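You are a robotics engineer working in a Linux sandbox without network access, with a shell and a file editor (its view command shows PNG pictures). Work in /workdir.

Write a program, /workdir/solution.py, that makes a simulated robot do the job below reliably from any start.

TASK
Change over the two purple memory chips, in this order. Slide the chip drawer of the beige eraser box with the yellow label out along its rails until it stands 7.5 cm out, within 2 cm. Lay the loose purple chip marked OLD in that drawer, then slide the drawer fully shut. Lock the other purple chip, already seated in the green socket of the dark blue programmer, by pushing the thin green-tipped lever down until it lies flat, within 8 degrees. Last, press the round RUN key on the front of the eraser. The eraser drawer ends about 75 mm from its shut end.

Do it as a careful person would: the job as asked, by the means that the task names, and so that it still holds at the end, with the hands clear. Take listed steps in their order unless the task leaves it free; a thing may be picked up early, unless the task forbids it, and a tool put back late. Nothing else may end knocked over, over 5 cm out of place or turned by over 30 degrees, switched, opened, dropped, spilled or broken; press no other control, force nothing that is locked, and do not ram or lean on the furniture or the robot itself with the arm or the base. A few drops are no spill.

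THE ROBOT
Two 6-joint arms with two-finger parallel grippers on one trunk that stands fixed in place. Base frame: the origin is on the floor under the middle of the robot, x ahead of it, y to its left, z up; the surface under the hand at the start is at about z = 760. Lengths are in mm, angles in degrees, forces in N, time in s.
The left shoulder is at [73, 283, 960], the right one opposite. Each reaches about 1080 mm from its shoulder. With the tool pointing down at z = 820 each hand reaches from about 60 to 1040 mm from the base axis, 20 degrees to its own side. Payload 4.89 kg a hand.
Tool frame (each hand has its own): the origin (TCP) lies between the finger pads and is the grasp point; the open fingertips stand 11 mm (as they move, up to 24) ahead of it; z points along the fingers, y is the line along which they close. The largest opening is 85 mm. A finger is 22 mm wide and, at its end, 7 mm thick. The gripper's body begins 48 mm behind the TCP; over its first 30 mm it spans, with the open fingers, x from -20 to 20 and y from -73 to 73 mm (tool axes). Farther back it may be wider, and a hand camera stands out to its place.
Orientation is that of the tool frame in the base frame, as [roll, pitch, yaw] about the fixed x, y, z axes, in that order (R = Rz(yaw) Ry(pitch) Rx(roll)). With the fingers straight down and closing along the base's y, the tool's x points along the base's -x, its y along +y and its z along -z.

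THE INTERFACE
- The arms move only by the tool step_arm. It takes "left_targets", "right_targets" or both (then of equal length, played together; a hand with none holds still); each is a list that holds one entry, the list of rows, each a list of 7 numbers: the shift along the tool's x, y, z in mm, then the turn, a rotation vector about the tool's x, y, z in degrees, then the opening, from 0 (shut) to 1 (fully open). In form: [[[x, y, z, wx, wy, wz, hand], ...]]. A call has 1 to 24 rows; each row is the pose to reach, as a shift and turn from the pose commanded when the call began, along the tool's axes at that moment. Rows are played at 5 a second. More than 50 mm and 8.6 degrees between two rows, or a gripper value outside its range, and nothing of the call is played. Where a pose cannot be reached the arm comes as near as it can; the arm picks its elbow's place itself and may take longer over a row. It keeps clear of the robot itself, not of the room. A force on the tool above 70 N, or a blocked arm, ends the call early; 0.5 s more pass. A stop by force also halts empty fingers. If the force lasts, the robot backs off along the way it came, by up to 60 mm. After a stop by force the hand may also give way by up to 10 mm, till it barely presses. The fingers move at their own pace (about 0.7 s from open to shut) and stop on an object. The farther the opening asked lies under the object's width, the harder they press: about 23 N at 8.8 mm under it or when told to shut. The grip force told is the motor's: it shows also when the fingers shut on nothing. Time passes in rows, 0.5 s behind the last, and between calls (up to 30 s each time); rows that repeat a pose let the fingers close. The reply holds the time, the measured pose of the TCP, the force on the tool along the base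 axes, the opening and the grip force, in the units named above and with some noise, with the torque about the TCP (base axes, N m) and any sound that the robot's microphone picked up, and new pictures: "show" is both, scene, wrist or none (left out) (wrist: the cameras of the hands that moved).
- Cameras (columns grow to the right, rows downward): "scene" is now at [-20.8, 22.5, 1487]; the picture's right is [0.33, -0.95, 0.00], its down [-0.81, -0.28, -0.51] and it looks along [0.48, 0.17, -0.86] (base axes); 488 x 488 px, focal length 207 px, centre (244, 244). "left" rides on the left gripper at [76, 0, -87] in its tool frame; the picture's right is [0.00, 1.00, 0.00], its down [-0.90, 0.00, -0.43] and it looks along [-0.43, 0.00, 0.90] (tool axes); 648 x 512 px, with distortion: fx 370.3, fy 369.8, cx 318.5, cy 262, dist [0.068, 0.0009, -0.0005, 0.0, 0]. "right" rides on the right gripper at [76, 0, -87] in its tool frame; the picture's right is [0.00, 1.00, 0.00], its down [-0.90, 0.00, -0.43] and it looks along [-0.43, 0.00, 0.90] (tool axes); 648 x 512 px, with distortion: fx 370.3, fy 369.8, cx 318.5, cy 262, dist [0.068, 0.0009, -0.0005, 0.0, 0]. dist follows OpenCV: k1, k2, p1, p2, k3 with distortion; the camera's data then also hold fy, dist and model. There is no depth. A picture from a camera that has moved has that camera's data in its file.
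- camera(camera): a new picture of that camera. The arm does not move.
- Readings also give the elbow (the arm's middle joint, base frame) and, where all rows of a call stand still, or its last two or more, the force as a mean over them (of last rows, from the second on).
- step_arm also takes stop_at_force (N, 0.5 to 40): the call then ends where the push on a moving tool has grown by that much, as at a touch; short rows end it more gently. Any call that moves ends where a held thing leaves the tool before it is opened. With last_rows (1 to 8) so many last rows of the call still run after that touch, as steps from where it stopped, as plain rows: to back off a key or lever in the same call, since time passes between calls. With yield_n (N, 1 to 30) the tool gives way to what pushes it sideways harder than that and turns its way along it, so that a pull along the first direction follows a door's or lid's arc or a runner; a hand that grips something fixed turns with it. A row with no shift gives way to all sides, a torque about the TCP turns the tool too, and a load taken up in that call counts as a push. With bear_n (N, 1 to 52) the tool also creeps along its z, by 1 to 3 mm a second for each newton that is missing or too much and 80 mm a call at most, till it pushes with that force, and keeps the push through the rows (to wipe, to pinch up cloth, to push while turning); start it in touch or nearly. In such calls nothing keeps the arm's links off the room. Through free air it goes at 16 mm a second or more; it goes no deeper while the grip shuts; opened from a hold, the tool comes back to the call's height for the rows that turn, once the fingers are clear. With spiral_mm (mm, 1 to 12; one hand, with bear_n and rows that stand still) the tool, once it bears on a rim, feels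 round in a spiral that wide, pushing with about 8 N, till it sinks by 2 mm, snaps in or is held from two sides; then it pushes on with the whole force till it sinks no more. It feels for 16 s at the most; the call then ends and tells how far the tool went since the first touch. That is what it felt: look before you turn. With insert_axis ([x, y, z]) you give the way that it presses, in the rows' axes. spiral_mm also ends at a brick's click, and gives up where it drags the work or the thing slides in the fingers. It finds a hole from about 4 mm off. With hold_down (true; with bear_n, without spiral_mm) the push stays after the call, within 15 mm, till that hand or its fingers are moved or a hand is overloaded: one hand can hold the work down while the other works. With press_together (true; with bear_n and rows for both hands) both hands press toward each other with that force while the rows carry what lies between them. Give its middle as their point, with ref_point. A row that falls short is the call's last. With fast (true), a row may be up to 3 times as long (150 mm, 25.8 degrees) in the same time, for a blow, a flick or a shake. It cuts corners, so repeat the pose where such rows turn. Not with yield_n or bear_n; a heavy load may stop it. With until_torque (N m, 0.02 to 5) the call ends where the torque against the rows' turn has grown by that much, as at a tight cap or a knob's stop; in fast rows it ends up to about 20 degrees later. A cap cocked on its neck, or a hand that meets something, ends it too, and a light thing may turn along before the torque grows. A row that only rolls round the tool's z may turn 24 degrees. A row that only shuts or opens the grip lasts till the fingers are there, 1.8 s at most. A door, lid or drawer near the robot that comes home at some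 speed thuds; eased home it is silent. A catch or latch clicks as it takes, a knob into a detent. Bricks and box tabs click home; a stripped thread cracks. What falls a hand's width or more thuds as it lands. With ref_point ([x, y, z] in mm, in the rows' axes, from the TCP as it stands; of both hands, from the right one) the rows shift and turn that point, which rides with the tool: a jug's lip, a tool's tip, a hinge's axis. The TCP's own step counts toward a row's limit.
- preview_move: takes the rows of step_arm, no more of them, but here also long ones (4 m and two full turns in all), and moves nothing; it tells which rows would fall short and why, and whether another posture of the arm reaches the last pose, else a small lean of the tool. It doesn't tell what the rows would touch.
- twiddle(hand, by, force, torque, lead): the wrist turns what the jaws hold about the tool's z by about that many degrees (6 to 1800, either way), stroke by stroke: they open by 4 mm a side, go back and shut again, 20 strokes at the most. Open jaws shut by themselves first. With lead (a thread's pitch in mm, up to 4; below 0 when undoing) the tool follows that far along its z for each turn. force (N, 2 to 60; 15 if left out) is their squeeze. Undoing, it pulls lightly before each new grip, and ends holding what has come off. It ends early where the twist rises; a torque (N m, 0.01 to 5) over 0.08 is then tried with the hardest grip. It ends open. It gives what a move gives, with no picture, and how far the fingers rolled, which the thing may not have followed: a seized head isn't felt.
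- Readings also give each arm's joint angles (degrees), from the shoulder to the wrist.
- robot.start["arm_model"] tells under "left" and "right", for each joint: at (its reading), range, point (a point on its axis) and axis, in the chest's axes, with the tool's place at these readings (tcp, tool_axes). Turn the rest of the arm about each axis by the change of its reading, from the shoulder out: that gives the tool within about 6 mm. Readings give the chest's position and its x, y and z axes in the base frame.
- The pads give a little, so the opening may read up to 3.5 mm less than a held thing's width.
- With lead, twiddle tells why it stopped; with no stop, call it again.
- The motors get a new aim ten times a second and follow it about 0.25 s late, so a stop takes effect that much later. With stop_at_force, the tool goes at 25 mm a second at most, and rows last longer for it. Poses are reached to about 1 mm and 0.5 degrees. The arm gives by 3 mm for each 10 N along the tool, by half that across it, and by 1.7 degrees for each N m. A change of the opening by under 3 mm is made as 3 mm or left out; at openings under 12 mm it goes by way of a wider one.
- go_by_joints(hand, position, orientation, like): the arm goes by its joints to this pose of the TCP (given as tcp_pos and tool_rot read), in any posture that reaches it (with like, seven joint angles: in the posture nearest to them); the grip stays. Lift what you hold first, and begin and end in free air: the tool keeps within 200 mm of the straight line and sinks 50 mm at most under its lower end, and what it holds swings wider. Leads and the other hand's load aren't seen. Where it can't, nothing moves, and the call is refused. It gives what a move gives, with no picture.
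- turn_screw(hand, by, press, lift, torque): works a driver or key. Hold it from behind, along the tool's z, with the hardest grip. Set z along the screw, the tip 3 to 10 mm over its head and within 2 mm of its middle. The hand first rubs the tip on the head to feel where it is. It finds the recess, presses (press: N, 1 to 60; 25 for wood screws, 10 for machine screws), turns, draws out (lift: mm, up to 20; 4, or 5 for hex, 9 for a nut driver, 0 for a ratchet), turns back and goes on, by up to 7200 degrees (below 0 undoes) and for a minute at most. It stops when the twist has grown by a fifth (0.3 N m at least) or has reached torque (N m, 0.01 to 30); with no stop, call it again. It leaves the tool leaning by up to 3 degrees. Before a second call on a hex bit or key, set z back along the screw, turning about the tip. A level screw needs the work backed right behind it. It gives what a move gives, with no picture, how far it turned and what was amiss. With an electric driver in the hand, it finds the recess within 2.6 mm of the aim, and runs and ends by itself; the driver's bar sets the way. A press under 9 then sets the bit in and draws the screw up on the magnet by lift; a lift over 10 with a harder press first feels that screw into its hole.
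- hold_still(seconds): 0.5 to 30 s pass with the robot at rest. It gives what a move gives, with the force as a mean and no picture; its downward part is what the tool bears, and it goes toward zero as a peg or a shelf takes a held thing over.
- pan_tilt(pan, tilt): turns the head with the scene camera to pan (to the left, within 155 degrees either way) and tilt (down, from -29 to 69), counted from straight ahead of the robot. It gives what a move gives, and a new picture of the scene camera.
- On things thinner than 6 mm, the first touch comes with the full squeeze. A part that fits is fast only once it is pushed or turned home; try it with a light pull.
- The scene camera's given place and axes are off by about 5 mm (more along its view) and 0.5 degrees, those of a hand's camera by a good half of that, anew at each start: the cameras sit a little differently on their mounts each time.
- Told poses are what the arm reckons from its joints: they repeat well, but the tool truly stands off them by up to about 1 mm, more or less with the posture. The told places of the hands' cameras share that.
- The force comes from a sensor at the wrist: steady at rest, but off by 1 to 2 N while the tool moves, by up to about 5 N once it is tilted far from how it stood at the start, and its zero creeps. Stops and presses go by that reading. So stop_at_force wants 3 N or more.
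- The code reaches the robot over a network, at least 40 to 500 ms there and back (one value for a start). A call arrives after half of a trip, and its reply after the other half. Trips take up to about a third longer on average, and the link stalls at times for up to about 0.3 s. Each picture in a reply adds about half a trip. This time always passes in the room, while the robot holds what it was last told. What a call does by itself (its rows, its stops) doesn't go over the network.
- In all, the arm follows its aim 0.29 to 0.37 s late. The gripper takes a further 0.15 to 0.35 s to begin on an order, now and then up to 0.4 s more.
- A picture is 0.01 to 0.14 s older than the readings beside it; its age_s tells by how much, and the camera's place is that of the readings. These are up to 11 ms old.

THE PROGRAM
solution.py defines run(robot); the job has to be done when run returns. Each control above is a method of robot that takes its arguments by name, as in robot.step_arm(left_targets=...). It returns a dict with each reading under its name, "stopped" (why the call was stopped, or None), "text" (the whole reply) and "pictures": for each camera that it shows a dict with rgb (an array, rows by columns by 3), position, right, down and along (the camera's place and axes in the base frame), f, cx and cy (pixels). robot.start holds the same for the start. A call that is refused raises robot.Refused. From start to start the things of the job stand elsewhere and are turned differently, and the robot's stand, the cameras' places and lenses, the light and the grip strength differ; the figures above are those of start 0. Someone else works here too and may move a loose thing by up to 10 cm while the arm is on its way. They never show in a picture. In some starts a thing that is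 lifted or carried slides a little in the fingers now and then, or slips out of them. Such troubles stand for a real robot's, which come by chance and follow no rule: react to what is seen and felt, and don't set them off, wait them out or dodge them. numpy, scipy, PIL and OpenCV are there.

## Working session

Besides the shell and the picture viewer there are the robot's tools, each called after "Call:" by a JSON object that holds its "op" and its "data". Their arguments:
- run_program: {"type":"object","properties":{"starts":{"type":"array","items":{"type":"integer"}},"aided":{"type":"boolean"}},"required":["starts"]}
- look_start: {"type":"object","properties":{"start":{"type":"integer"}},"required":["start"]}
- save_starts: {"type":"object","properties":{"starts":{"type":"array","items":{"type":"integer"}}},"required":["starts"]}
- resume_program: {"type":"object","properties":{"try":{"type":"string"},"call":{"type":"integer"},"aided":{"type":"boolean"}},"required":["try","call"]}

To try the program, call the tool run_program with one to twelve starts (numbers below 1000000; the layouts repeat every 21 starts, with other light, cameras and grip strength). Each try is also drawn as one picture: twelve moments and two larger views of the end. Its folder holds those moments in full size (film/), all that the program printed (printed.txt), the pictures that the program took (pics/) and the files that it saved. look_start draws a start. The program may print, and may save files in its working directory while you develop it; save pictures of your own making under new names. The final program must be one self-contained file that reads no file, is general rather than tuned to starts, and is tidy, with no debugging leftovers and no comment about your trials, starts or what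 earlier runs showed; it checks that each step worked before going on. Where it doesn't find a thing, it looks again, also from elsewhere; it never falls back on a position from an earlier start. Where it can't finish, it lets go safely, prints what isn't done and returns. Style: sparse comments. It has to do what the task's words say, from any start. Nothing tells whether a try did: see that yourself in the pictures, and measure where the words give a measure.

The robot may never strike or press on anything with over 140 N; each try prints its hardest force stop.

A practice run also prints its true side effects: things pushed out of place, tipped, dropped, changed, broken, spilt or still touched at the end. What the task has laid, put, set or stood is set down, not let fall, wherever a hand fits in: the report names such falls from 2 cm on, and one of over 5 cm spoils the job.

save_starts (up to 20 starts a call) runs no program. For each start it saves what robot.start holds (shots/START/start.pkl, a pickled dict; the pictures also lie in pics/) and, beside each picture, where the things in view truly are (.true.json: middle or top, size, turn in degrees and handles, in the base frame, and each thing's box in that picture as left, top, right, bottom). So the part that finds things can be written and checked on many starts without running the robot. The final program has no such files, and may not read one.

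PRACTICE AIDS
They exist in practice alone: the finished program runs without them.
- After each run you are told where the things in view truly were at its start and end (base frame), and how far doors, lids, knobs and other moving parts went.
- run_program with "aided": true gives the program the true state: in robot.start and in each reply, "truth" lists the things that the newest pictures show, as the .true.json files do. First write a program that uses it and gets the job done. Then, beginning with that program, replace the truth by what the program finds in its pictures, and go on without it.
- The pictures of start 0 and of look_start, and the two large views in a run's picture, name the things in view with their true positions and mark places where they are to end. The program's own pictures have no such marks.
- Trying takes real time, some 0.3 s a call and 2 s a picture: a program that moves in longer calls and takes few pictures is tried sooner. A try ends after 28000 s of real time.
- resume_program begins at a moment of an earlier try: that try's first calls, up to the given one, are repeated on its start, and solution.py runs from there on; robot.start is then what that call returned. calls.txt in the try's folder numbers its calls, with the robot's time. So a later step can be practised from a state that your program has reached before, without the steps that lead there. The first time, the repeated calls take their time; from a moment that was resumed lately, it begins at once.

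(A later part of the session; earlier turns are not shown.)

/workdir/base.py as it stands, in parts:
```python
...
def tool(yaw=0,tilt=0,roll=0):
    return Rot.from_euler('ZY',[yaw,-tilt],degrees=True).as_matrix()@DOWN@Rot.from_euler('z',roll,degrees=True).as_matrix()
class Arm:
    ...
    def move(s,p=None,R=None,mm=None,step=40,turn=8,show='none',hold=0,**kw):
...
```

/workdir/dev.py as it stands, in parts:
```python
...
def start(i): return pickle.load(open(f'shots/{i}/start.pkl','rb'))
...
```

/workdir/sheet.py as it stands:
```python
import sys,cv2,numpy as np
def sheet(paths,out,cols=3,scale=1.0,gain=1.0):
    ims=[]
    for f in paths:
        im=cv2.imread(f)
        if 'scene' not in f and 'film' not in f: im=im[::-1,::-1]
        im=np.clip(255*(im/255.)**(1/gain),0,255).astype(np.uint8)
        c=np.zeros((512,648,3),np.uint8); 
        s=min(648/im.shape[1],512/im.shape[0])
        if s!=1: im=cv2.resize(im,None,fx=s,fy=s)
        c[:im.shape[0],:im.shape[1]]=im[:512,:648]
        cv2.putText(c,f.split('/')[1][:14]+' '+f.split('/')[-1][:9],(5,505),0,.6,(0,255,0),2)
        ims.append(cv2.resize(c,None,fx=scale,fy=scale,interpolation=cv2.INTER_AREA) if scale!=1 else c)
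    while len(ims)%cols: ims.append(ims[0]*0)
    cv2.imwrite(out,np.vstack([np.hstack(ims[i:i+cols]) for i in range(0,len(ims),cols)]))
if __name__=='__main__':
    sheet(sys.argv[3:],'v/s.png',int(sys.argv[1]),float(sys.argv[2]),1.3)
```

View /workdir/v/r.png

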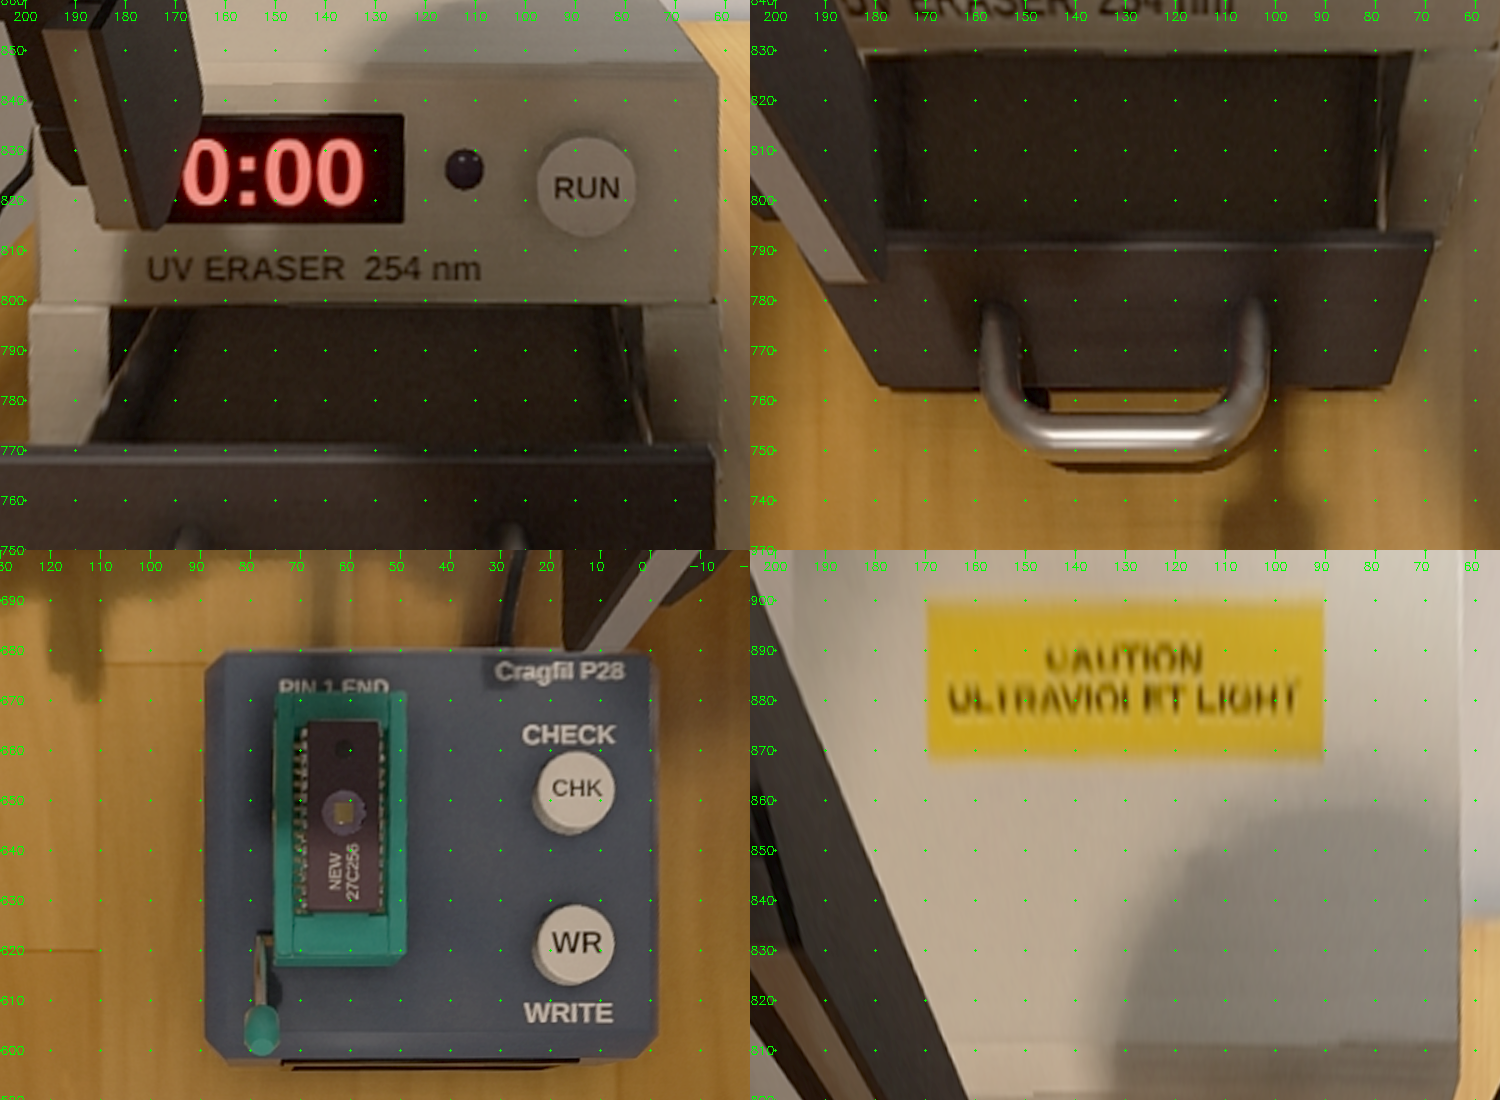

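```bash
cd /workdir; cat base.py > solution.py; cat >> solution.py <<'E'
import sys
def run(robot):
    sys.stdout=open('log.txt','w')
    a=Arm(robot)
    T={t['name']:t for t in robot.start['truth']}
    o=np.array(T['eraser drawer']['handles'][0])-[752,130,784]
    def snd(): 
        print('   ',[l for l in a.last['text'].split('\n') if not l.startswith(('left','chest','head','time','right_tcp','right_tool','right_wrist','right_width','right_grip','right_elbow','right joints'))])
    a.move(o+[520,-60,930],tool(0,0),show='none')
    R=tool(0,30)
    a.move(o+[759,120,913],R,show='both')
    a.move(o+[740,130,830],R,mm=76,show='wrist')
    a.move(o+[756,130,792],R,stop_at_force=6,show='both')
    a.move(mm=45,hold=4,show='wrist'); snd()
    for k in range(1,4): a.move(o+[756-15*k,130,792],R,step=4,stop_at_force=20); snd()
    a.move(mm=76,hold=3)
    a.move(o+[700,130,830],R)
    a.move(o+[759,120,913],R,mm=85,show='wrist')
    c=np.array(T['used memory chip']['centre']); yaw=T['used memory chip']['yaw']+90
    yaw=(yaw+40)%180-40
    G=tool(yaw,20)
    def tcp(low,G): return np.array(low)-G@[11,0,24.2]
    f=np.array([np.cos(np.radians(yaw)),np.sin(np.radians(yaw)),0])
    a.move(o+[620,60,900],R)
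    a.move(tcp([*c[:2],850],G),G,mm=34,show='wrist')
    a.move(tcp([*c[:2],775]-4*f,G),G,show='wrist')
    a.move(tcp([*c[:2],756]-4*f,G),G,stop_at_force=3,step=2); snd()
    print('touch',a.p+a.R@[11,0,23.2])
    a.move(tcp([*c[:2],761.5]-4*f,G),G,show='both')
    a.move(mm=0,hold=4,show='wrist'); snd()
    a.move(a.p+[0,0,60],show='wrist'); snd()
    G=tool(0,20)
    a.move(tcp(o+[770,130,830],G),G,show='both'); snd()
    a.move(tcp(o+[770,130,780],G),G,show='wrist')
    a.move(tcp(o+[770,130,764],G),G,stop_at_force=3,step=2,show='wrist'); snd()
    print('touch',a.p+a.R@[11,0,24.2])
    a.move(mm=30,hold=3,show='wrist'); snd()
    a.move(tcp(o+[770,130,840],G),G)
    a.move(o+[759,120,913],R,mm=85,show='wrist')
    a.move(o+[700,130,830],R,mm=76)
    a.move(o+[711,130,792],R,stop_at_force=6,show='wrist')
    a.move(mm=45,hold=4)
    a.move(o+[770,130,792],R,step=5,stop_at_force=20); snd()
    a.move(o+[795,130,792],R,step=2,stop_at_force=8); snd()
    a.move(mm=76,hold=3)
    a.move(o+[765,130,830],R)
    a.move(o+[759,120,913],R,mm=85,show='wrist')
    D=tool(0,0)
    a.move(o+[650,60,870],D,show='wrist')
    a.move(o+[600,78,850],D,mm=0,hold=3,show='wrist')
    for ang in [48,54,60,66,72,78,84,88,92]:
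        t=np.radians(ang)
        a.move(o+[623-27*np.sin(t)-2,78,794+27*np.cos(t)+4.5+24],D,step=3,hold=2,stop_at_force=12); snd()
        if a.last['stopped']: break
    a.move(o+[600,78,850],D,show='wrist')
    a.move(o+[650,60,870],D,mm=85,show='wrist')
    a.move(o+[740,88,860],R,mm=0,hold=2,show='wrist')
    k=o+[806,88,824]-R@[-11,0,24]
    a.move(k-[12,0,0],R,show='both')
    a.move(k+[6,0,0],R,step=2,stop_at_force=7,show='wrist'); snd()
    print('key',a.p+a.R@[-11,0,24])
    a.move(k-[30,0,-10],R); snd()
    a.move(o+[759,120,913],R,mm=85,show='wrist')
    sys.stdout.flush()
E
```

```text
(no output)
```

Call:
{"op": "run_program", "data": {"starts": [17], "aided": true}}

```text
start 17: the program ran to its end; ended at 86 s after 50 calls; force stops 0; side effects: none; picture: runs/004_start17/film.png
truly, at the start (base frame, mm): eraser drawer middle [985.0, 30.0, 773.0], slid to 30.0 (shut 0.0, open 85.0); used memory chip middle [613.0, -79.0, 763.0], turned 148.0 degrees; eraser tray top [970.0, 30.0, 769.0], turned -90.0 degrees; socket lever middle [755.0, -22.0, 809.0], turned to 50.0 degrees (shut 0.0, open 88.0); eraser start key middle [959.0, -12.0, 824.0], slid to -0.0 (shut 0.0, open 2.0); green wire reel middle [700.0, 478.0, 1046.0], turned -90.0 degrees; static memory chip middle [797.0, -260.0, 768.0], turned -94.0 degrees; timer chip middle [798.0, -298.0, 768.0], turned -85.0 degrees; chip tray middle [798.0, -240.0, 766.0], turned -90.0 degrees; lamp arm middle [753.0, 79.0, 1172.0], turned to 50.0 degrees (shut 0.0, open 50.0); steel tweezers middle [818.0, -364.0, 764.0], turned -6.0 degrees; memory test key middle [877.0, -267.0, 790.0], slid to -0.0 (shut 0.0, open 2.0); tweezer leg middle [810.0, -359.0, 763.0],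 turned to 0.0 degrees (shut 0.0, open 4.0); capture key middle [877.0, -313.0, 790.0], slid to -0.0 (shut 0.0, open 2.0); enter key middle [877.0, -221.0, 790.0], slid to -0.0 (shut 0.0, open 2.0); write key middle [773.0, -88.0, 789.0], slid to -0.0 (shut 0.0, open 2.0)
truly, at the end (base frame, mm): eraser drawer middle [1023.0, 30.0, 773.0], slid to 0.0 (shut 0.0, open 85.0); used memory chip middle [1009.0, 30.0, 774.0], turned 90.0 degrees; eraser tray top [1008.0, 30.0, 769.0], turned -90.0 degrees; socket lever middle [749.0, -22.0, 795.0], turned to 88.0 degrees (shut 0.0, open 88.0); eraser start key middle [967.0, -12.0, 824.0], slid to -0.0 (shut 0.0, open 2.0); blank memory chip middle [795.0, -38.0, 799.0], turned -90.0 degrees; chip eraser middle [1048.0, 30.0, 803.0], turned -90.0 degrees; programmer cable middle [898.0, -102.0, 766.0]; blank check key middle [805.0, -88.0, 789.0], slid to -0.0 (shut 0.0, open 2.0); chip programmer middle [795.0, -60.0, 779.0], turned -90.0 degrees; write key middle [773.0, -88.0, 789.0], slid to -0.0 (shut 0.0, open 2.0); terminal power key middle [877.0, -175.0, 790.0], slid to -0.0 (shut 0.0, open 2.0); enter key middle [877.0, -221.0, 790.0], slid to -0.0 (shut 0.0, open 2.0); serial terminal middle [944.0, -244.0, 835.0], turned -90.0 degrees; desk lamp switch middle [669.0, 118.0, 795.0], slid to -0.0 (shut 0.0, open 2.0); desk lamp cord middle [995.0, 204.0, 706.0]
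truly, parts that move: eraser drawer slides from 0 (shut) to 85 (open) mm: 30 at the start, -0 to 75.4 on the way, 0 at the end; socket lever turns from 0 (shut) to 88 (open) degrees: 50 at the start, 50 to 88 on the way, 88 at the end; eraser start key slides from 0 (shut) to 2 (open) mm: -0 at the start, -0 to -0 on the way, -0 at the end; lamp arm turns from 0 (shut) to 50 (open) degrees: 50 at the start, 50 to 50 on the way, 50 at the end; memory test key slides from 0 (shut) to 2 (open) mm: -0 at the start, -0 to -0 on the way, -0 at the end; tweezer leg turns from 0 (shut) to 4 (open) degrees: 0 at the start, 0 to 0 on the way, 0 at the end; capture key slides from 0 (shut) to 2 (open) mm: -0 at the start, -0 to -0 on the way, -0 at the end; enter key slides from 0 (shut) to 2 (open) mm: -0 at the start, -0 to -0 on the way, -0 at the end
```

```bash
cd /workdir; ls runs/004_start17; f=$(find . -name log.txt | head -1); echo $f; cut -c1-260 $f | sed 's/right_//g; s/joint angles/j/' | sed -n '4,200p' | sed "s/'ft_torque[^']*', //"; ls runs/004_start17/pics/*.png | xargs -n1 basename | tr '\n' ' '
```

```text
calls.txt
film
film.png
log.txt
pics
printed.txt
solution.py
./runs/004_start17/log.txt
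move [906.  30. 792.] -> [906.7, 29.8, 791.8] [179.9, 29.9, 179.7] F [0.0, -0.3, -0.5] w 76.4 0.0 stop None t 7.9
move [906.7  29.8 791.8] -> [906.7, 29.5, 791.9] [180.0, 30.0, -179.8] F [0.6, -0.6, -0.4] w 57.6 37.6 stop None t 10.1
    ['mean force: [0.14, -0.72, -0.23]', 'j: [22.7, 68.8, 0.0, 45.1, 142.0, 101.0, 19.7]']
move [891.  30. 792.] -> [890.8, 30.2, 791.8] [-180.0, 30.0, -180.0] F [0.6, -2.1, -1.0] w 57.6 37.4 stop None t 11.6
    ['j: [23.2, 66.7, 0.0, 49.6, 144.2, 101.4, 20.4]']
move [876.  30. 792.] -> [876.0, 30.5, 791.8] [180.0, 30.1, 180.0] F [1.1, -0.6, -1.4] w 57.6 37.9 stop None t 13.1
    ['j: [23.7, 64.7, 0.0, 53.8, 146.4, 101.6, 20.8]']
move [861.  30. 792.] -> [861.1, 30.2, 791.8] [180.0, 30.1, 180.0] F [1.1, 2.2, -1.0] w 57.6 37.9 stop None t 14.6
    ['j: [24.1, 62.9, 0.0, 57.6, 148.4, 101.8, 21.1]']
move [861.1  30.2 791.8] -> [861.0, 29.4, 791.8] [180.0, 30.1, 180.0] F [0.7, 0.2, -1.2] w 76.4 0.0 stop None t 16.6
move [850.  30. 830.] -> [850.4, 30.3, 830.2] [180.0, 30.1, 180.0] F [0.9, 0.2, -0.1] w 76.4 0.0 stop None t 17.5
move [909.  20. 913.] -> [908.5, 19.8, 912.6] [179.9, 29.5, 180.0] F [0.8, 0.3, -1.7] w 85.1 0.1 stop None t 18.8
move [770. -40. 900.] -> [770.3, -39.2, 899.9] [-180.0, 30.3, 179.7] F [0.7, -0.2, -0.8] w 85.1 0.0 stop None t 20.3
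move [614.1 -77.3 876.5] -> [613.9, -77.8, 876.7] [-179.9, 19.9, -121.9] F [0.1, -0.3, -0.2] w 34.4 0.0 stop None t 22.6
move [612.  -80.6 801.5] -> [611.6, -80.1, 801.8] [179.8, 19.9, -122.0] F [0.2, -0.2, 0.2] w 34.4 0.0 stop None t 23.7
move [612.  -80.6 782.5] -> [612.7, -80.4, 785.5] [179.9, 19.9, -122.0] F [0.1, -0.2, 1.1] w 34.4 0.0 stop stopped in row 10 (right hand): the force on the tool changed by as much as was asked; the commanded pose now lies on the row's line, as far along as the
    ['j: [14.4, 34.5, 0.0, 110.9, 160.0, 76.4, -41.8]', "stopped in row 10 (right hand): the force on the tool changed by as much as was asked; the commanded pose now lies on the row's line, as far along
touch [611.36927946 -82.4531871  759.94117363]
move [612.  -80.6 788. ] -> [611.1, -81.2, 787.7] [-179.6, 20.1, -121.9] F [-0.1, -0.6, 0.1] w 34.4 0.2 stop None t 27.3
move [611.1 -81.2 787.7] -> [611.1, -81.2, 787.8] [-179.6, 20.1, -121.9] F [0.2, -0.3, 0.6] w 15.6 38.1 stop None t 29.7
    ['mean force: [0.09, -0.52, 0.25]', 'j: [14.5, 34.1, 0.0, 111.3, 160.5, 76.6, -41.8]']
move [611.1 -81.2 847.8] -> [611.6, -81.3, 848.4] [-179.6, 20.0, -121.9] F [-0.1, -0.5, 0.0] w 15.6 38.2 stop None t 30.9
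    ['j: [14.5, 27.3, 0.0, 110.0, 152.3, 76.6, -41.8]']
move [922.1  30.  856.5] -> [921.9, 29.9, 856.0] [179.8, 19.9, 179.7] F [0.0, -0.4, -0.9] w 15.2 37.6 stop None t 33.5
    ['j: [21.4, 72.4, 0.0, 23.1, 114.1, 97.0, 20.5]']
move [922.1  30.  806.5] -> [921.9, 29.5, 806.6] [180.0, 20.2, -179.7] F [-0.1, 0.4, -0.1] w 15.2 37.7 stop None t 34.6
move [922.1  30.  790.5] -> [922.8, 29.8, 798.9] [-179.9, 20.1, 179.8] F [0.1, -0.2, 0.1] w 15.2 37.9 stop stopped in row 8 (right hand): the force on the tool changed by as much as was asked; the commanded pose now lies on the row's line, as far along as the 
    ['j: [21.5, 75.2, 0.0, 25.8, 119.8, 97.3, 20.4]', "stopped in row 8 (right hand): the force on the tool changed by as much as was asked; the commanded pose now lies on the row's line, as far along as
touch [920.78638     29.76479168 772.39369707]
move [922.8  29.8 798.9] -> [922.8, 29.8, 798.9] [-180.0, 20.1, 179.8] F [0.1, -0.1, -0.3] w 30.0 0.0 stop None t 38.7
    ['mean force: [0.08, -0.03, -0.52]', 'j: [21.5, 75.2, 0.0, 25.8, 119.8, 97.3, 20.4]']
move [922.1  30.  866.5] -> [921.7, 30.5, 866.3] [179.9, 19.6, -179.7] F [0.5, -0.2, -1.1] w 30.0 0.1 stop None t 39.8
move [909.  20. 913.] -> [909.7, 20.1, 913.0] [-179.9, 30.0, 179.9] F [0.2, -0.1, -1.2] w 85.1 0.1 stop None t 41.5
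move [850.  30. 830.] -> [849.5, 29.7, 830.5] [-180.0, 30.2, 179.9] F [0.4, 0.1, -0.5] w 76.4 0.0 stop None t 42.9
move [861.  30. 792.] -> [861.6, 30.6, 790.8] [-179.9, 30.0, 179.9] F [0.0, -0.3, -0.8] w 76.4 0.0 stop None t 45.1
move [861.6  30.6 790.8] -> [861.5, 30.4, 791.1] [-179.8, 30.0, -180.0] F [-0.3, -0.9, 0.4] w 57.6 38.0 stop None t 47.5
move [920.  30. 792.] -> [919.4, 30.0, 791.3] [-179.7, 29.8, -180.0] F [-0.5, 1.2, -0.8] w 57.6 37.9 stop None t 50.8
    ['j: [22.5, 71.1, 0.0, 40.4, 139.3, 101.2, 19.7]']
move [945.  30. 792.] -> [945.2, 30.1, 791.6] [-179.9, 29.9, -179.7] F [-1.6, 0.9, -2.8] w 57.6 37.1 stop None t 54.0
    ['j: [21.8, 75.8, 0.0, 30.4, 134.4, 100.6, 18.8]', 'heard: thud']
move [945.2  30.1 791.6] -> [944.9, 29.8, 792.8] [179.6, 30.0, -179.9] F [0.3, -0.1, -1.1] w 76.4 0.0 stop None t 56.1
move [915.  30. 830.] -> [915.3, 30.1, 830.5] [180.0, 30.2, 179.8] F [0.3, -0.7, -1.2] w 76.4 0.1 stop None t 57.2
move [909.  20. 913.] -> [909.0, 20.0, 912.3] [179.8, 29.9, -179.7] F [0.6, 0.0, -0.8] w 85.1 0.0 stop None t 59.1
move [800. -40. 870.] -> [800.4, -39.7, 870.4] [180.0, 0.1, 179.7] F [0.4, 0.5, 0.1] w 85.1 0.1 stop None t 60.6
move [750. -22. 850.] -> [749.0, -21.9, 849.8] [-180.0, 0.0, -179.8] F [0.3, -0.5, -0.2] w 0.0 30.3 stop None t 62.4
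move [750.9 -22.  840.6] -> [751.5, -22.2, 840.4] [-180.0, 0.0, -179.8] F [0.2, 0.1, 0.4] w 0.0 30.8 stop None t 64.3
    ['mean force: [0.42, 0.1, 0.49]', 'j: [20.2, 49.8, 0.0, 62.9, 112.7, 90.0, 20.1]']
move [749.2 -22.  838.4] -> [749.4, -21.9, 838.5] [-180.0, 0.0, 179.7] F [0.1, -0.3, 1.1] w 0.0 30.6 stop None t 65.8
    ['mean force: [0.27, -0.3, 0.91]', 'j: [20.3, 49.7, 0.0, 63.4, 113.1, 90.0, 20.6]']
move [747.6 -22.  836. ] -> [747.7, -21.8, 836.4] [-180.0, -0.1, -179.9] F [0.3, -0.6, -0.2] w 0.0 30.7 stop None t 67.2
    ['mean force: [0.35, -0.28, -0.13]', 'j: [20.4, 49.7, 0.0, 63.8, 113.5, 90.0, 20.2]']
move [746.3 -22.  833.5] -> [746.2, -22.5, 833.8] [-180.0, -0.1, -179.8] F [0.3, -0.2, 0.2] w 0.0 30.4 stop None t 68.7
    ['mean force: [0.44, -0.17, 0.08]', 'j: [20.3, 49.6, 0.0, 64.3, 113.9, 90.0, 20.2]']
move [745.3 -22.  830.8] -> [745.5, -22.1, 830.2] [-180.0, -0.1, 179.7] F [0.4, -0.4, 0.4] w 0.0 30.3 stop None t 70.2
    ['mean force: [0.34, -0.45, 0.38]', 'j: [20.4, 49.8, 0.0, 64.7, 114.4, 89.9, 20.7]']
move [744.6 -22.  828.1] -> [744.3, -22.2, 828.5] [-179.9, 0.3, -179.9] F [-0.1, 0.0, 0.2] w 0.0 30.1 stop None t 71.5
    ['mean force: [-0.05, -0.19, 0.07]', 'j: [20.5, 49.6, 0.0, 65.3, 115.2, 90.2, 20.4]']
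move [744.1 -22.  825.3] -> [744.5, -21.1, 825.3] [180.0, -0.2, -179.9] F [0.1, -0.1, 0.2] w 0.0 30.7 stop None t 73.0
    ['mean force: [-0.12, -0.2, 0.3]', 'j: [20.4, 50.1, 0.0, 64.8, 114.7, 89.9, 20.4]']
move [744.  -22.  823.4] -> [743.0, -22.2, 823.5] [-179.9, 0.3, 179.6] F [0.6, -0.3, 0.3] w 0.0 30.7 stop None t 74.2
    ['mean force: [0.6, -0.21, -0.09]', 'j: [20.5, 49.8, 0.0, 65.8, 115.8, 90.2, 21.0]']
move [744.  -22.  821.6] -> [744.3, -22.4, 821.7] [180.0, -0.2, -180.0] F [0.4, 0.6, 1.6] w 0.0 27.6 stop None t 75.5
    ['mean force: [0.29, 0.25, 1.34]', 'j: [20.4, 50.2, 0.0, 65.2, 115.2, 89.9, 20.3]']
move [750. -22. 850.] -> [750.5, -21.6, 849.4] [179.9, 0.0, -180.0] F [0.0, -0.5, -0.2] w 0.0 30.4 stop None t 76.4
move [800. -40. 870.] -> [799.3, -40.1, 869.7] [179.9, -0.1, -179.9] F [0.4, 0.9, -0.1] w 81.5 0.0 stop None t 77.5
move [890. -12. 860.] -> [890.4, -12.0, 860.2] [179.9, 30.2, 180.0] F [0.4, 0.0, -1.3] w 0.0 30.4 stop None t 79.5
move [922.5 -12.  839.3] -> [922.7, -11.5, 839.8] [-179.9, 29.9, -180.0] F [0.5, -0.5, -1.4] w 0.0 31.1 stop None t 80.4
move [940.5 -12.  839.3] -> [940.5, -12.4, 839.2] [-179.9, 30.0, 180.0] F [0.4, -0.1, -1.5] w 0.0 30.6 stop None t 82.9
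    ['j: [19.3, 67.2, 0.0, 41.2, 136.9, 99.6, 16.9]']
key [962.02626116 -12.44188788 823.91542197]
move [904.5 -12.  849.3] -> [903.9, -11.7, 849.3] [180.0, 30.1, 180.0] F [0.3, 0.2, -1.6] w 0.0 30.6 stop None t 84.0
    ['j: [20.2, 60.9, 0.0, 52.5, 142.0, 100.0, 17.6]']
move [909.  20. 913.] -> [909.0, 19.9, 912.7] [180.0, 30.1, 180.0] F [0.5, -0.3, -1.5] w 85.1 0.0 stop None t 85.7
000_left.png 000_right.png 000_scene.png 002_right.png 002_scene.png 003_right.png 004_right.png 004_scene.png 005_right.png 012_right.png 015_right.png 016_right.png 019_right.png 019_scene.png 020_right.png 021_right.png 022_right.png 022_scene.png 023_right.png 024_right.png 025_right.png 028_right.png 030_right.png 039_right.png 040_right.png 041_right.png 054_right.png 055_right.png 056_right.png 058_right.png 058_scene.png 059_right.png 061_right.png 
```

```bash
cd /workdir; P=runs/004_start17/pics; python3 sheet.py 4 .75 $P/0{02,04,12,19,20,22,25,28,39,55,58,61}_right.png; python3 -c "
import cv2,numpy as np
P='runs/004_start17/pics/'
ims=[cv2.resize(cv2.imread(P+f'{k:03d}_scene.png')[40:200,90:290],None,fx=2.4,fy=2.4,interpolation=cv2.INTER_CUBIC) for k in [4,19,22,58]]
s=cv2.imread('v/s.png'); r=np.hstack(ims); r=cv2.resize(r,(s.shape[1],r.shape[0]))
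cv2.imwrite('v/s.png',np.vstack([s,r]))"
```

```text
(no output)
```

View /workdir/v/s.png

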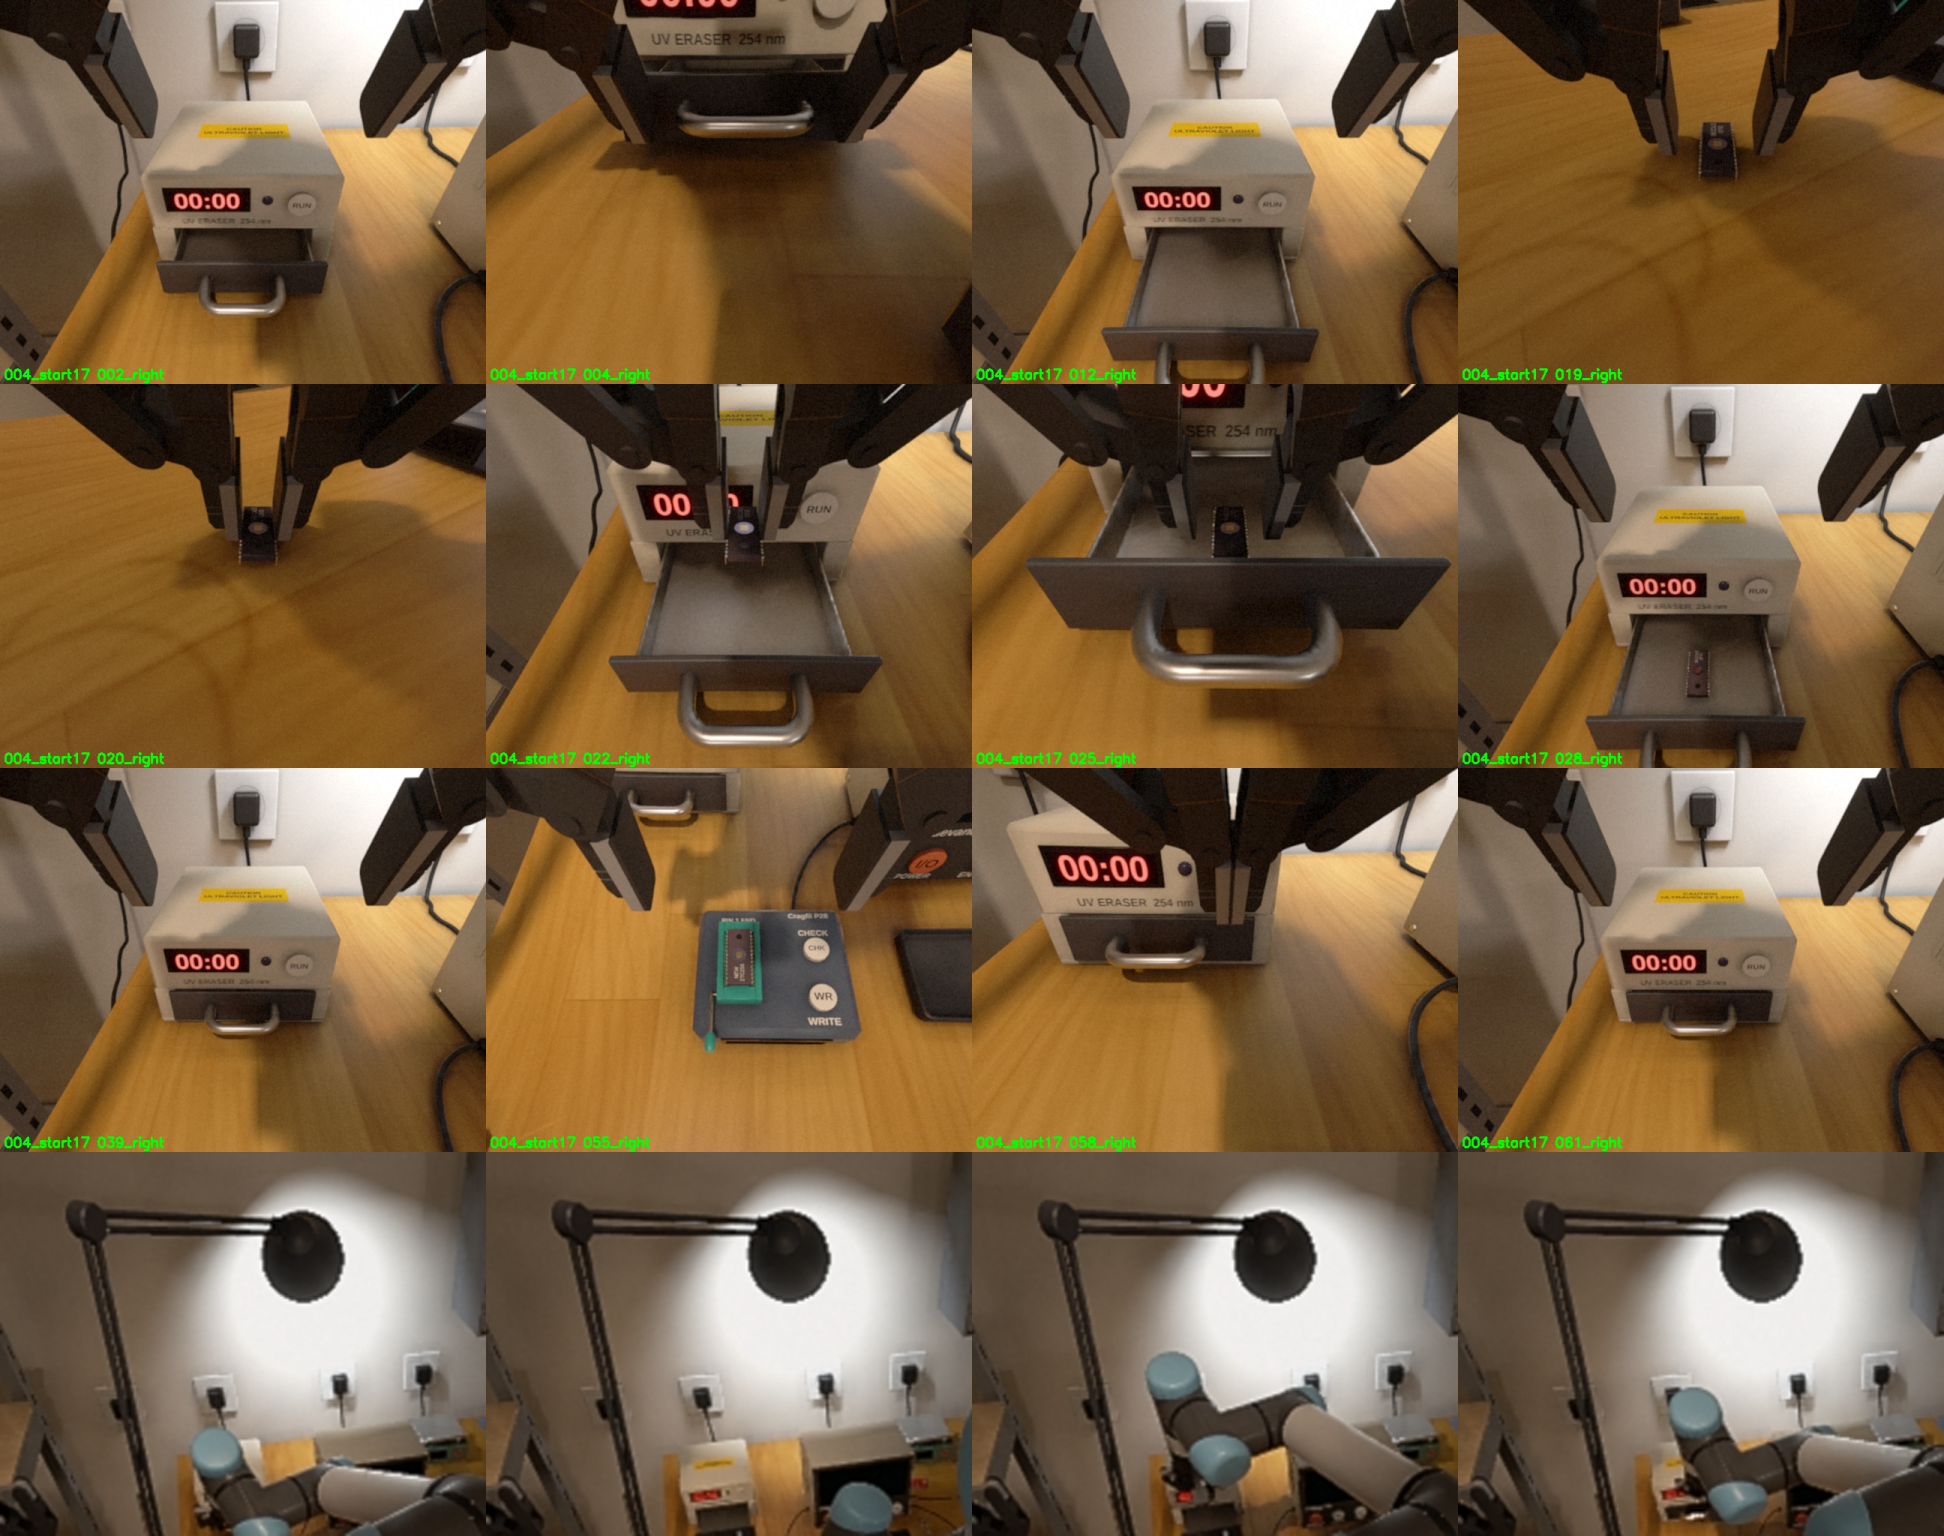

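```bash
cd /workdir; tail -3 runs/004_start17/calls.txt | cut -c1-200; cat base.py > solution.py; cat >> solution.py <<'E'
import sys
def run(robot):
    log=open('log.txt','w'); sys.stdout=open('log0.txt','w')
    a=Arm(robot)
    o=np.array([158,-100,0])
    def rep(tag):
        T={t['name']:t for t in a.last['truth']}
        print(tag,a.p,a.last.get('right_mean force'),a.last.get('heard'),(a.last['stopped'] or '')[:20],[(T[n]['centre'],T[n].get('now')) for n in ['eraser drawer','eraser start key'] if n in T],file=log)
    R=tool(0,30)
    a.move(o+[740,130,830],R,mm=76)
    a.move(o+[786,130,792],R,step=8,show='wrist')
    a.move(mm=45,hold=4)
    a.move(o+[776,130,792],R,step=2,hold=2,show='wrist'); rep('out')
    for x in [780,783,785,786,787,788,789,790]:
        a.move(o+[x,130,792],R,step=1,hold=3,show='wrist'); rep('in')
    a.move(mm=76,hold=3)
    a.move(o+[760,130,830],R)
    a.move(o+[759,120,913],R,mm=85,show='wrist'); rep('view')
    T={t['name']:t for t in a.last['truth']}
    k=np.array(T['eraser start key']['handles'][0])-R@[-11,0,24]
    print('key',T['eraser start key'],k,file=log)
    a.move(k-[40,0,-30],R,mm=0,hold=2)
    for d in [-5,-2,0,1,2,3,4,5,6,7]:
        a.move(k+[d,0,0],R,step=1 if d>-5 else 20,hold=3,show='wrist'); rep('key%d'%d)
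    a.move(k-[30,0,-10],R); rep('off')
    a.move(o+[759,120,913],R,mm=85,show='wrist'); rep('view')
    a.move(hold=15,show='wrist'); rep('view')
    log.close()
E
```

```text
48 82.9 s step_arm
49 84.0 s step_arm
50 85.7 s step_arm
```

Call:
{"op": "resume_program", "data": {"try": "004_start17", "call": 50, "aided": true}}

```text
start 17: the program ran to its end; ended at 140 s after 29 calls; force stops 0; side effects: none; picture: runs/005_start17/film.png
truly, at the start (base frame, mm): eraser drawer middle [985.0, 30.0, 773.0], slid to 30.0 (shut 0.0, open 85.0); used memory chip middle [613.0, -79.0, 763.0], turned 148.0 degrees; eraser tray top [970.0, 30.0, 769.0], turned -90.0 degrees; socket lever middle [755.0, -22.0, 809.0], turned to 50.0 degrees (shut 0.0, open 88.0); eraser start key middle [959.0, -12.0, 824.0], slid to -0.0 (shut 0.0, open 2.0); green wire reel middle [700.0, 478.0, 1046.0], turned -90.0 degrees; static memory chip middle [797.0, -260.0, 768.0], turned -94.0 degrees; timer chip middle [798.0, -298.0, 768.0], turned -85.0 degrees; chip tray middle [798.0, -240.0, 766.0], turned -90.0 degrees; lamp arm middle [753.0, 79.0, 1172.0], turned to 50.0 degrees (shut 0.0, open 50.0); steel tweezers middle [818.0, -364.0, 764.0], turned -6.0 degrees; memory test key middle [877.0, -267.0, 790.0], slid to -0.0 (shut 0.0, open 2.0); tweezer leg middle [810.0, -359.0, 763.0], turned to 0.0 degrees (shut 0.0, open 4.0); capture key middle [877.0, -313.0, 790.0], slid to -0.0 (shut 0.0, open 2.0); enter key middle [877.0, -221.0, 790.0], slid to -0.0 (shut 0.0, open 2.0); write key middle [773.0, -88.0, 789.0], slid to -0.0 (shut 0.0, open 2.0)
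truly, at the end (base frame, mm): eraser drawer middle [1031.0, 30.0, 773.0], slid to 0.1 (shut 0.0, open 85.0); used memory chip middle [1017.0, 30.0, 774.0], turned 90.0 degrees; eraser tray top [1016.0, 30.0, 769.0], turned -89.0 degrees; socket lever middle [749.0, -22.0, 795.0], turned to 88.0 degrees (shut 0.0, open 88.0); eraser start key middle [976.0, -13.0, 824.0], slid to -0.0 (shut 0.0, open 2.0); chip eraser middle [1056.0, 31.0, 803.0], turned -89.0 degrees; blank memory chip middle [795.0, -38.0, 799.0], turned -90.0 degrees; programmer cable middle [898.0, -102.0, 766.0]; blank check key middle [805.0, -88.0, 789.0], slid to -0.0 (shut 0.0, open 2.0); chip programmer middle [795.0, -60.0, 779.0], turned -90.0 degrees; write key middle [773.0, -88.0, 789.0], slid to -0.0 (shut 0.0, open 2.0); terminal power key middle [877.0, -175.0, 790.0], slid to -0.0 (shut 0.0, open 2.0); enter key middle [877.0, -221.0, 790.0], slid to -0.0 (shut 0.0, open 2.0); serial terminal middle [944.0, -244.0, 835.0], turned -90.0 degrees; desk lamp cord middle [995.0, 204.0, 706.0]; desk lamp switch middle [669.0, 118.0, 795.0], slid to -0.0 (shut 0.0, open 2.0)
truly, parts that move: eraser drawer slides from 0 (shut) to 85 (open) mm: 30 at the start, -0 to 75.4 on the way, 0.1 at the end; socket lever turns from 0 (shut) to 88 (open) degrees: 50 at the start, 50 to 88 on the way, 88 at the end; eraser start key slides from 0 (shut) to 2 (open) mm: -0 at the start, -0 to 1.5 on the way, -0 at the end; lamp arm turns from 0 (shut) to 50 (open) degrees: 50 at the start, 50 to 50 on the way, 50 at the end; memory test key slides from 0 (shut) to 2 (open) mm: -0 at the start, -0 to -0 on the way, -0 at the end; tweezer leg turns from 0 (shut) to 4 (open) degrees: 0 at the start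, 0 to 0 on the way, 0 at the end; capture key slides from 0 (shut) to 2 (open) mm: -0 at the start, -0 to -0 on the way, -0 at the end; enter key slides from 0 (shut) to 2 (open) mm: -0 at the start, -0 to -0 on the way, -0 at the end
```

```bash
cd /workdir; cat runs/005_start17/log.txt; P=runs/005_start17/pics; ls $P/*right.png | xargs -n1 basename | tr '\n' ' '; python3 sheet.py 4 .75 $(ls $P/*right.png | tail -14 | sed -n '1p;6p;13p;14p')
```

```text
out [934.6  30.4 791.7] [1.06, 1.32, -0.76] None  [([1014.0, 31.0, 773.0], 9.1), ([967.0, -11.0, 824.0], -0.0)]
in [938.   30.  791.7] [0.4, 0.94, -1.36] None  [([1018.0, 30.0, 773.0], 5.7), ([967.0, -11.0, 824.0], -0.0)]
in [940.9  30.  792.3] [-0.22, 0.61, -3.08] None  [([1021.0, 30.0, 774.0], 2.8), ([967.0, -12.0, 824.0], -0.0)]
in [943.   29.6 791.9] [-0.36, 1.34, -2.74] None  [([1023.0, 30.0, 773.0], 0.6), ([967.0, -12.0, 824.0], -0.0)]
in [943.8  29.6 791.9] [-1.12, 0.57, -2.7] None  [([1024.0, 30.0, 774.0], -0.0), ([967.0, -12.0, 824.0], -0.0)]
in [944.9  30.6 791.7] [-1.86, 0.81, -2.75] None  [([1025.0, 31.0, 773.0], -0.0), ([968.0, -11.0, 824.0], -0.0)]
in [946.4  30.3 792.4] [-2.27, 0.14, -2.49] None  [([1026.0, 30.0, 774.0], -0.0), ([970.0, -11.0, 825.0], -0.0)]
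in [946.8  29.5 792.2] [-1.97, 0.41, -2.24] None  [([1026.0, 30.0, 774.0], -0.0), ([970.0, -12.0, 824.0], -0.0)]
in [947.7  30.3 792.2] [-2.23, -0.12, -2.4] None  [([1028.0, 30.0, 774.0], -0.0), ([971.0, -11.0, 824.0], -0.0)]
view [916.9  20.2 913.6] None None  [([1027.0, 30.0, 773.0], 0.0), ([971.0, -11.0, 824.0], -0.0)]
key {'name': 'eraser start key', 'centre': [971.0, -11.0, 824.0], 'handles': [[968.0, -11.0, 824.0]], 'moves': 'slides', 'axis': [1.0, -0.01, 0.0], 'now': -0.0, 'shut_open': [0.0, 2.0]} [946.47372056 -11.         839.28460969]
key-5 [941.4 -10.8 839.6] [0.86, -0.02, -1.2] None  [([1027.0, 30.0, 773.0], 0.0), ([971.0, -11.0, 824.0], -0.0)]
key-2 [944.4 -11.2 839. ] [0.12, 0.12, -1.44] None  [([1027.0, 30.0, 773.0], 0.0), ([971.0, -11.0, 824.0], -0.0)]
key0 [946.4 -10.9 839.9] [0.5, 0.02, -1.13] None  [([1027.0, 30.0, 773.0], 0.0), ([971.0, -11.0, 824.0], -0.0)]
key1 [947.5 -11.1 839.1] [-0.1, -0.07, -1.07] None  [([1027.0, 30.0, 773.0], -0.0), ([971.0, -11.0, 824.0], -0.0)]
key2 [948.5 -10.4 839.1] [-0.92, -0.63, -1.2] click  [([1027.0, 30.0, 773.0], 0.0), ([972.0, -11.0, 824.0], 1.0)]
key3 [949.1 -11.4 839.2] [-2.59, 0.45, -1.13] None  [([1028.0, 30.0, 773.0], 0.0), ([973.0, -11.0, 824.0], 1.5)]
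key4 [950.8 -11.  839.4] [-3.01, -1.25, -0.97] None  [([1029.0, 30.0, 773.0], 0.1), ([974.0, -12.0, 824.0], 1.5)]
key5 [950.8 -11.  839.4] [-2.9, -1.24, -1.09] None  [([1029.0, 30.0, 773.0], 0.1), ([974.0, -12.0, 824.0], 1.5)]
key6 [952.  -11.  839.8] [-3.28, -0.91, -0.98] None  [([1030.0, 30.0, 773.0], 0.1), ([976.0, -12.0, 824.0], 1.5)]
key7 [954.  -10.8 840.2] [-3.17, -0.37, 0.12] None  [([1031.0, 30.0, 773.0], 0.1), ([977.0, -13.0, 824.0], 1.5)]
off [917.1 -10.7 847.3] None None  [([1031.0, 30.0, 773.0], 0.1), ([976.0, -13.0, 824.0], -0.0)]
view [916.9  20.1 914.3] None None  [([1031.0, 30.0, 773.0], 0.1), ([976.0, -13.0, 824.0], -0.0)]
view [917.   19.7 914. ] [0.53, -0.42, -1.65] None  [([1031.0, 30.0, 773.0], 0.1), ([976.0, -13.0, 824.0], -0.0)]
064_right.png 067_right.png 070_right.png 071_right.png 073_right.png 074_right.png 075_right.png 077_right.png 078_right.png 079_right.png 080_right.png 084_right.png 087_right.png 088_right.png 089_right.png 090_right.png 092_right.png 093_right.png 094_right.png 095_right.png 097_right.png 098_right.png 100_right.png 101_right.png 
```

View /workdir/v/s.png

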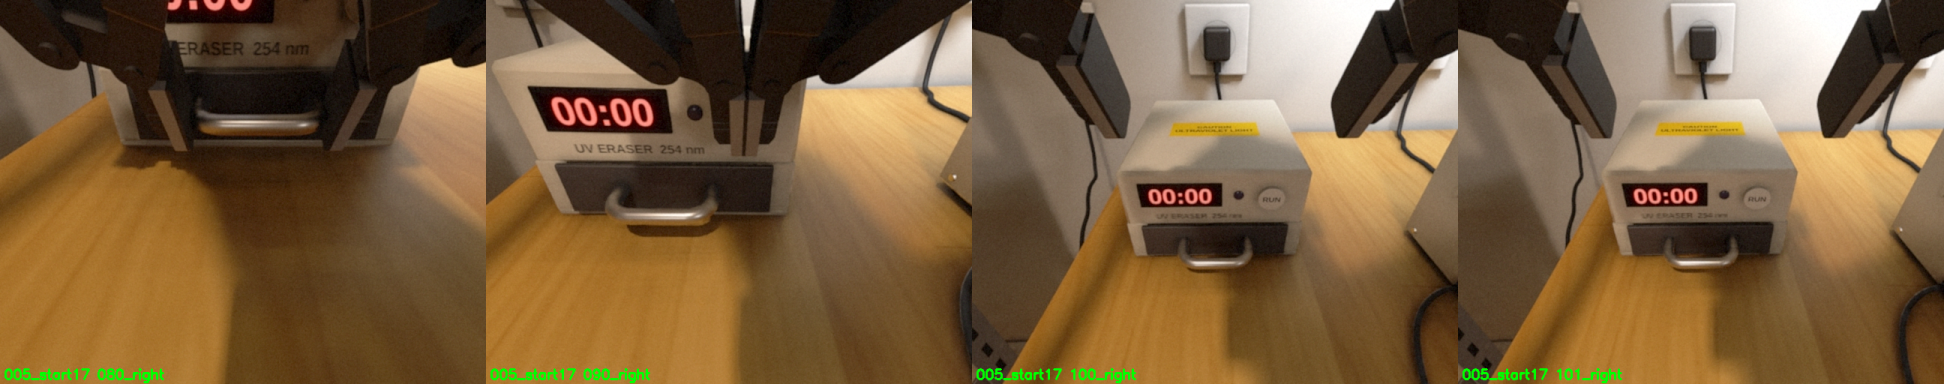

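```bash
cd /workdir; cat base.py > solution.py; cat >> solution.py <<'E'
import sys,pickle
def run(robot):
    sys.stdout=open('log.txt','w')
    a=Arm(robot); rec=[]; T={}
    def upd():
        T.update({t['name']:t for t in a.last.get('truth',[])})
    def look(tag,*k,**kw):
        a.move(*k,show='wrist',hold=2,**kw); upd()
        rec.append((tag,a.last['pictures']['right'],a.last['truth'],a.p,a.R,a.last['right_width']))
        print('LOOK',tag,T['used memory chip']['centre'],T['used memory chip']['yaw'],T['used memory chip']['tilt'])
    upd()
    o=np.array(T['eraser drawer']['handles'][0])-[752,130,784]
    try:
        p=a.p; p[2]=1000
        look('S',p,tool(25,15))
        look('C',o+[446,20,973],tool(0,0))
        look('P',o+[625,50,865],tool(0,15))
        R=tool(0,30); E=(o+[745,120,910],tool(0,27))
        look('E30',*E)
        a.move(o+[740,130,830],R,mm=76)
        a.move(o+[756,130,792],R,step=8)
        a.move(mm=45,hold=4)
        a.move(o+[711,130,792],R,step=5)
        a.move(mm=76,hold=3)
        a.move(o+[700,130,830],R)
        look('E75',*E,mm=85)
        def tcp(low,G): return np.array(low)-G@[11,0,24.2]
        for attempt in range(3):
            a.move(o+[560,50,900],tool(0,15))
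            look('C',o+[446,20,973],tool(0,0),mm=85)
            for k in range(3):
                c=np.array(T['used memory chip']['centre']); yaw=T['used memory chip']['yaw']+90
                yaw=(yaw+40)%180-40
                G=tool(yaw,20)
                f=np.array([np.cos(np.radians(yaw)),np.sin(np.radians(yaw)),0])
                a.move(tcp(o+[510,50,850],G),G)
                look('N',tcp([*c[:2],830]-10*f,G),G,mm=60)
                if np.linalg.norm(c-T['used memory chip']['centre'])<2: break
            look('G',tcp([*c[:2],785]-4*f,G),G,mm=34)
            a.move(tcp([*c[:2],761.5]-4*f,G),G,step=4)
            a.move(mm=0,hold=4)
            if a.last['right_width']<10: 
                a.move(a.p+[0,0,80],mm=34); continue
            look('H',a.p+[0,0,68])
            if a.last['right_width']<10: continue
            a.move(tcp(o+[510,50,830],G),G)
            G=tool(0,20)
            if a.last['right_width']<10: continue
            a.move(tcp(o+[590,120,830],G),G)
            if a.last['right_width']<10: continue
            look('H2',tcp(o+[770,130,830],G),G)
            if a.last['right_width']<10: continue
            a.move(tcp(o+[770,130,780],G),G)
            a.move(tcp(o+[770,130,764],G),G,stop_at_force=3,step=2)
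            a.move(mm=30,hold=3)
            a.move(tcp(o+[770,130,840],G),G)
            break
        look('E75c',*E,mm=85)
        a.move(o+[700,130,830],R,mm=76)
        a.move(o+[711,130,792],R,step=8)
        a.move(mm=45,hold=4)
        a.move(o+[780,130,792],R,step=5)
        a.move(o+[787,130,792],R,step=1)
        a.move(mm=76,hold=3)
        a.move(o+[765,130,830],R)
        look('E0',*E,mm=85)
        D=tool(0,0)
        a.move(o+[600,78,860],D,mm=0,hold=3)
        for ang in [48,70,92]:
            t=np.radians(ang)
            a.move(o+[623-27*np.sin(t)-2,78,794+27*np.cos(t)+4.5+24],D,step=2,hold=2)
        a.move(o+[600,78,860],D)
        look('P88',o+[625,50,865],tool(0,15),mm=85)
    finally:
        pickle.dump((rec,o),open('rec.pkl','wb'))
        sys.stdout.flush()
E
```

```text
(no output)
```

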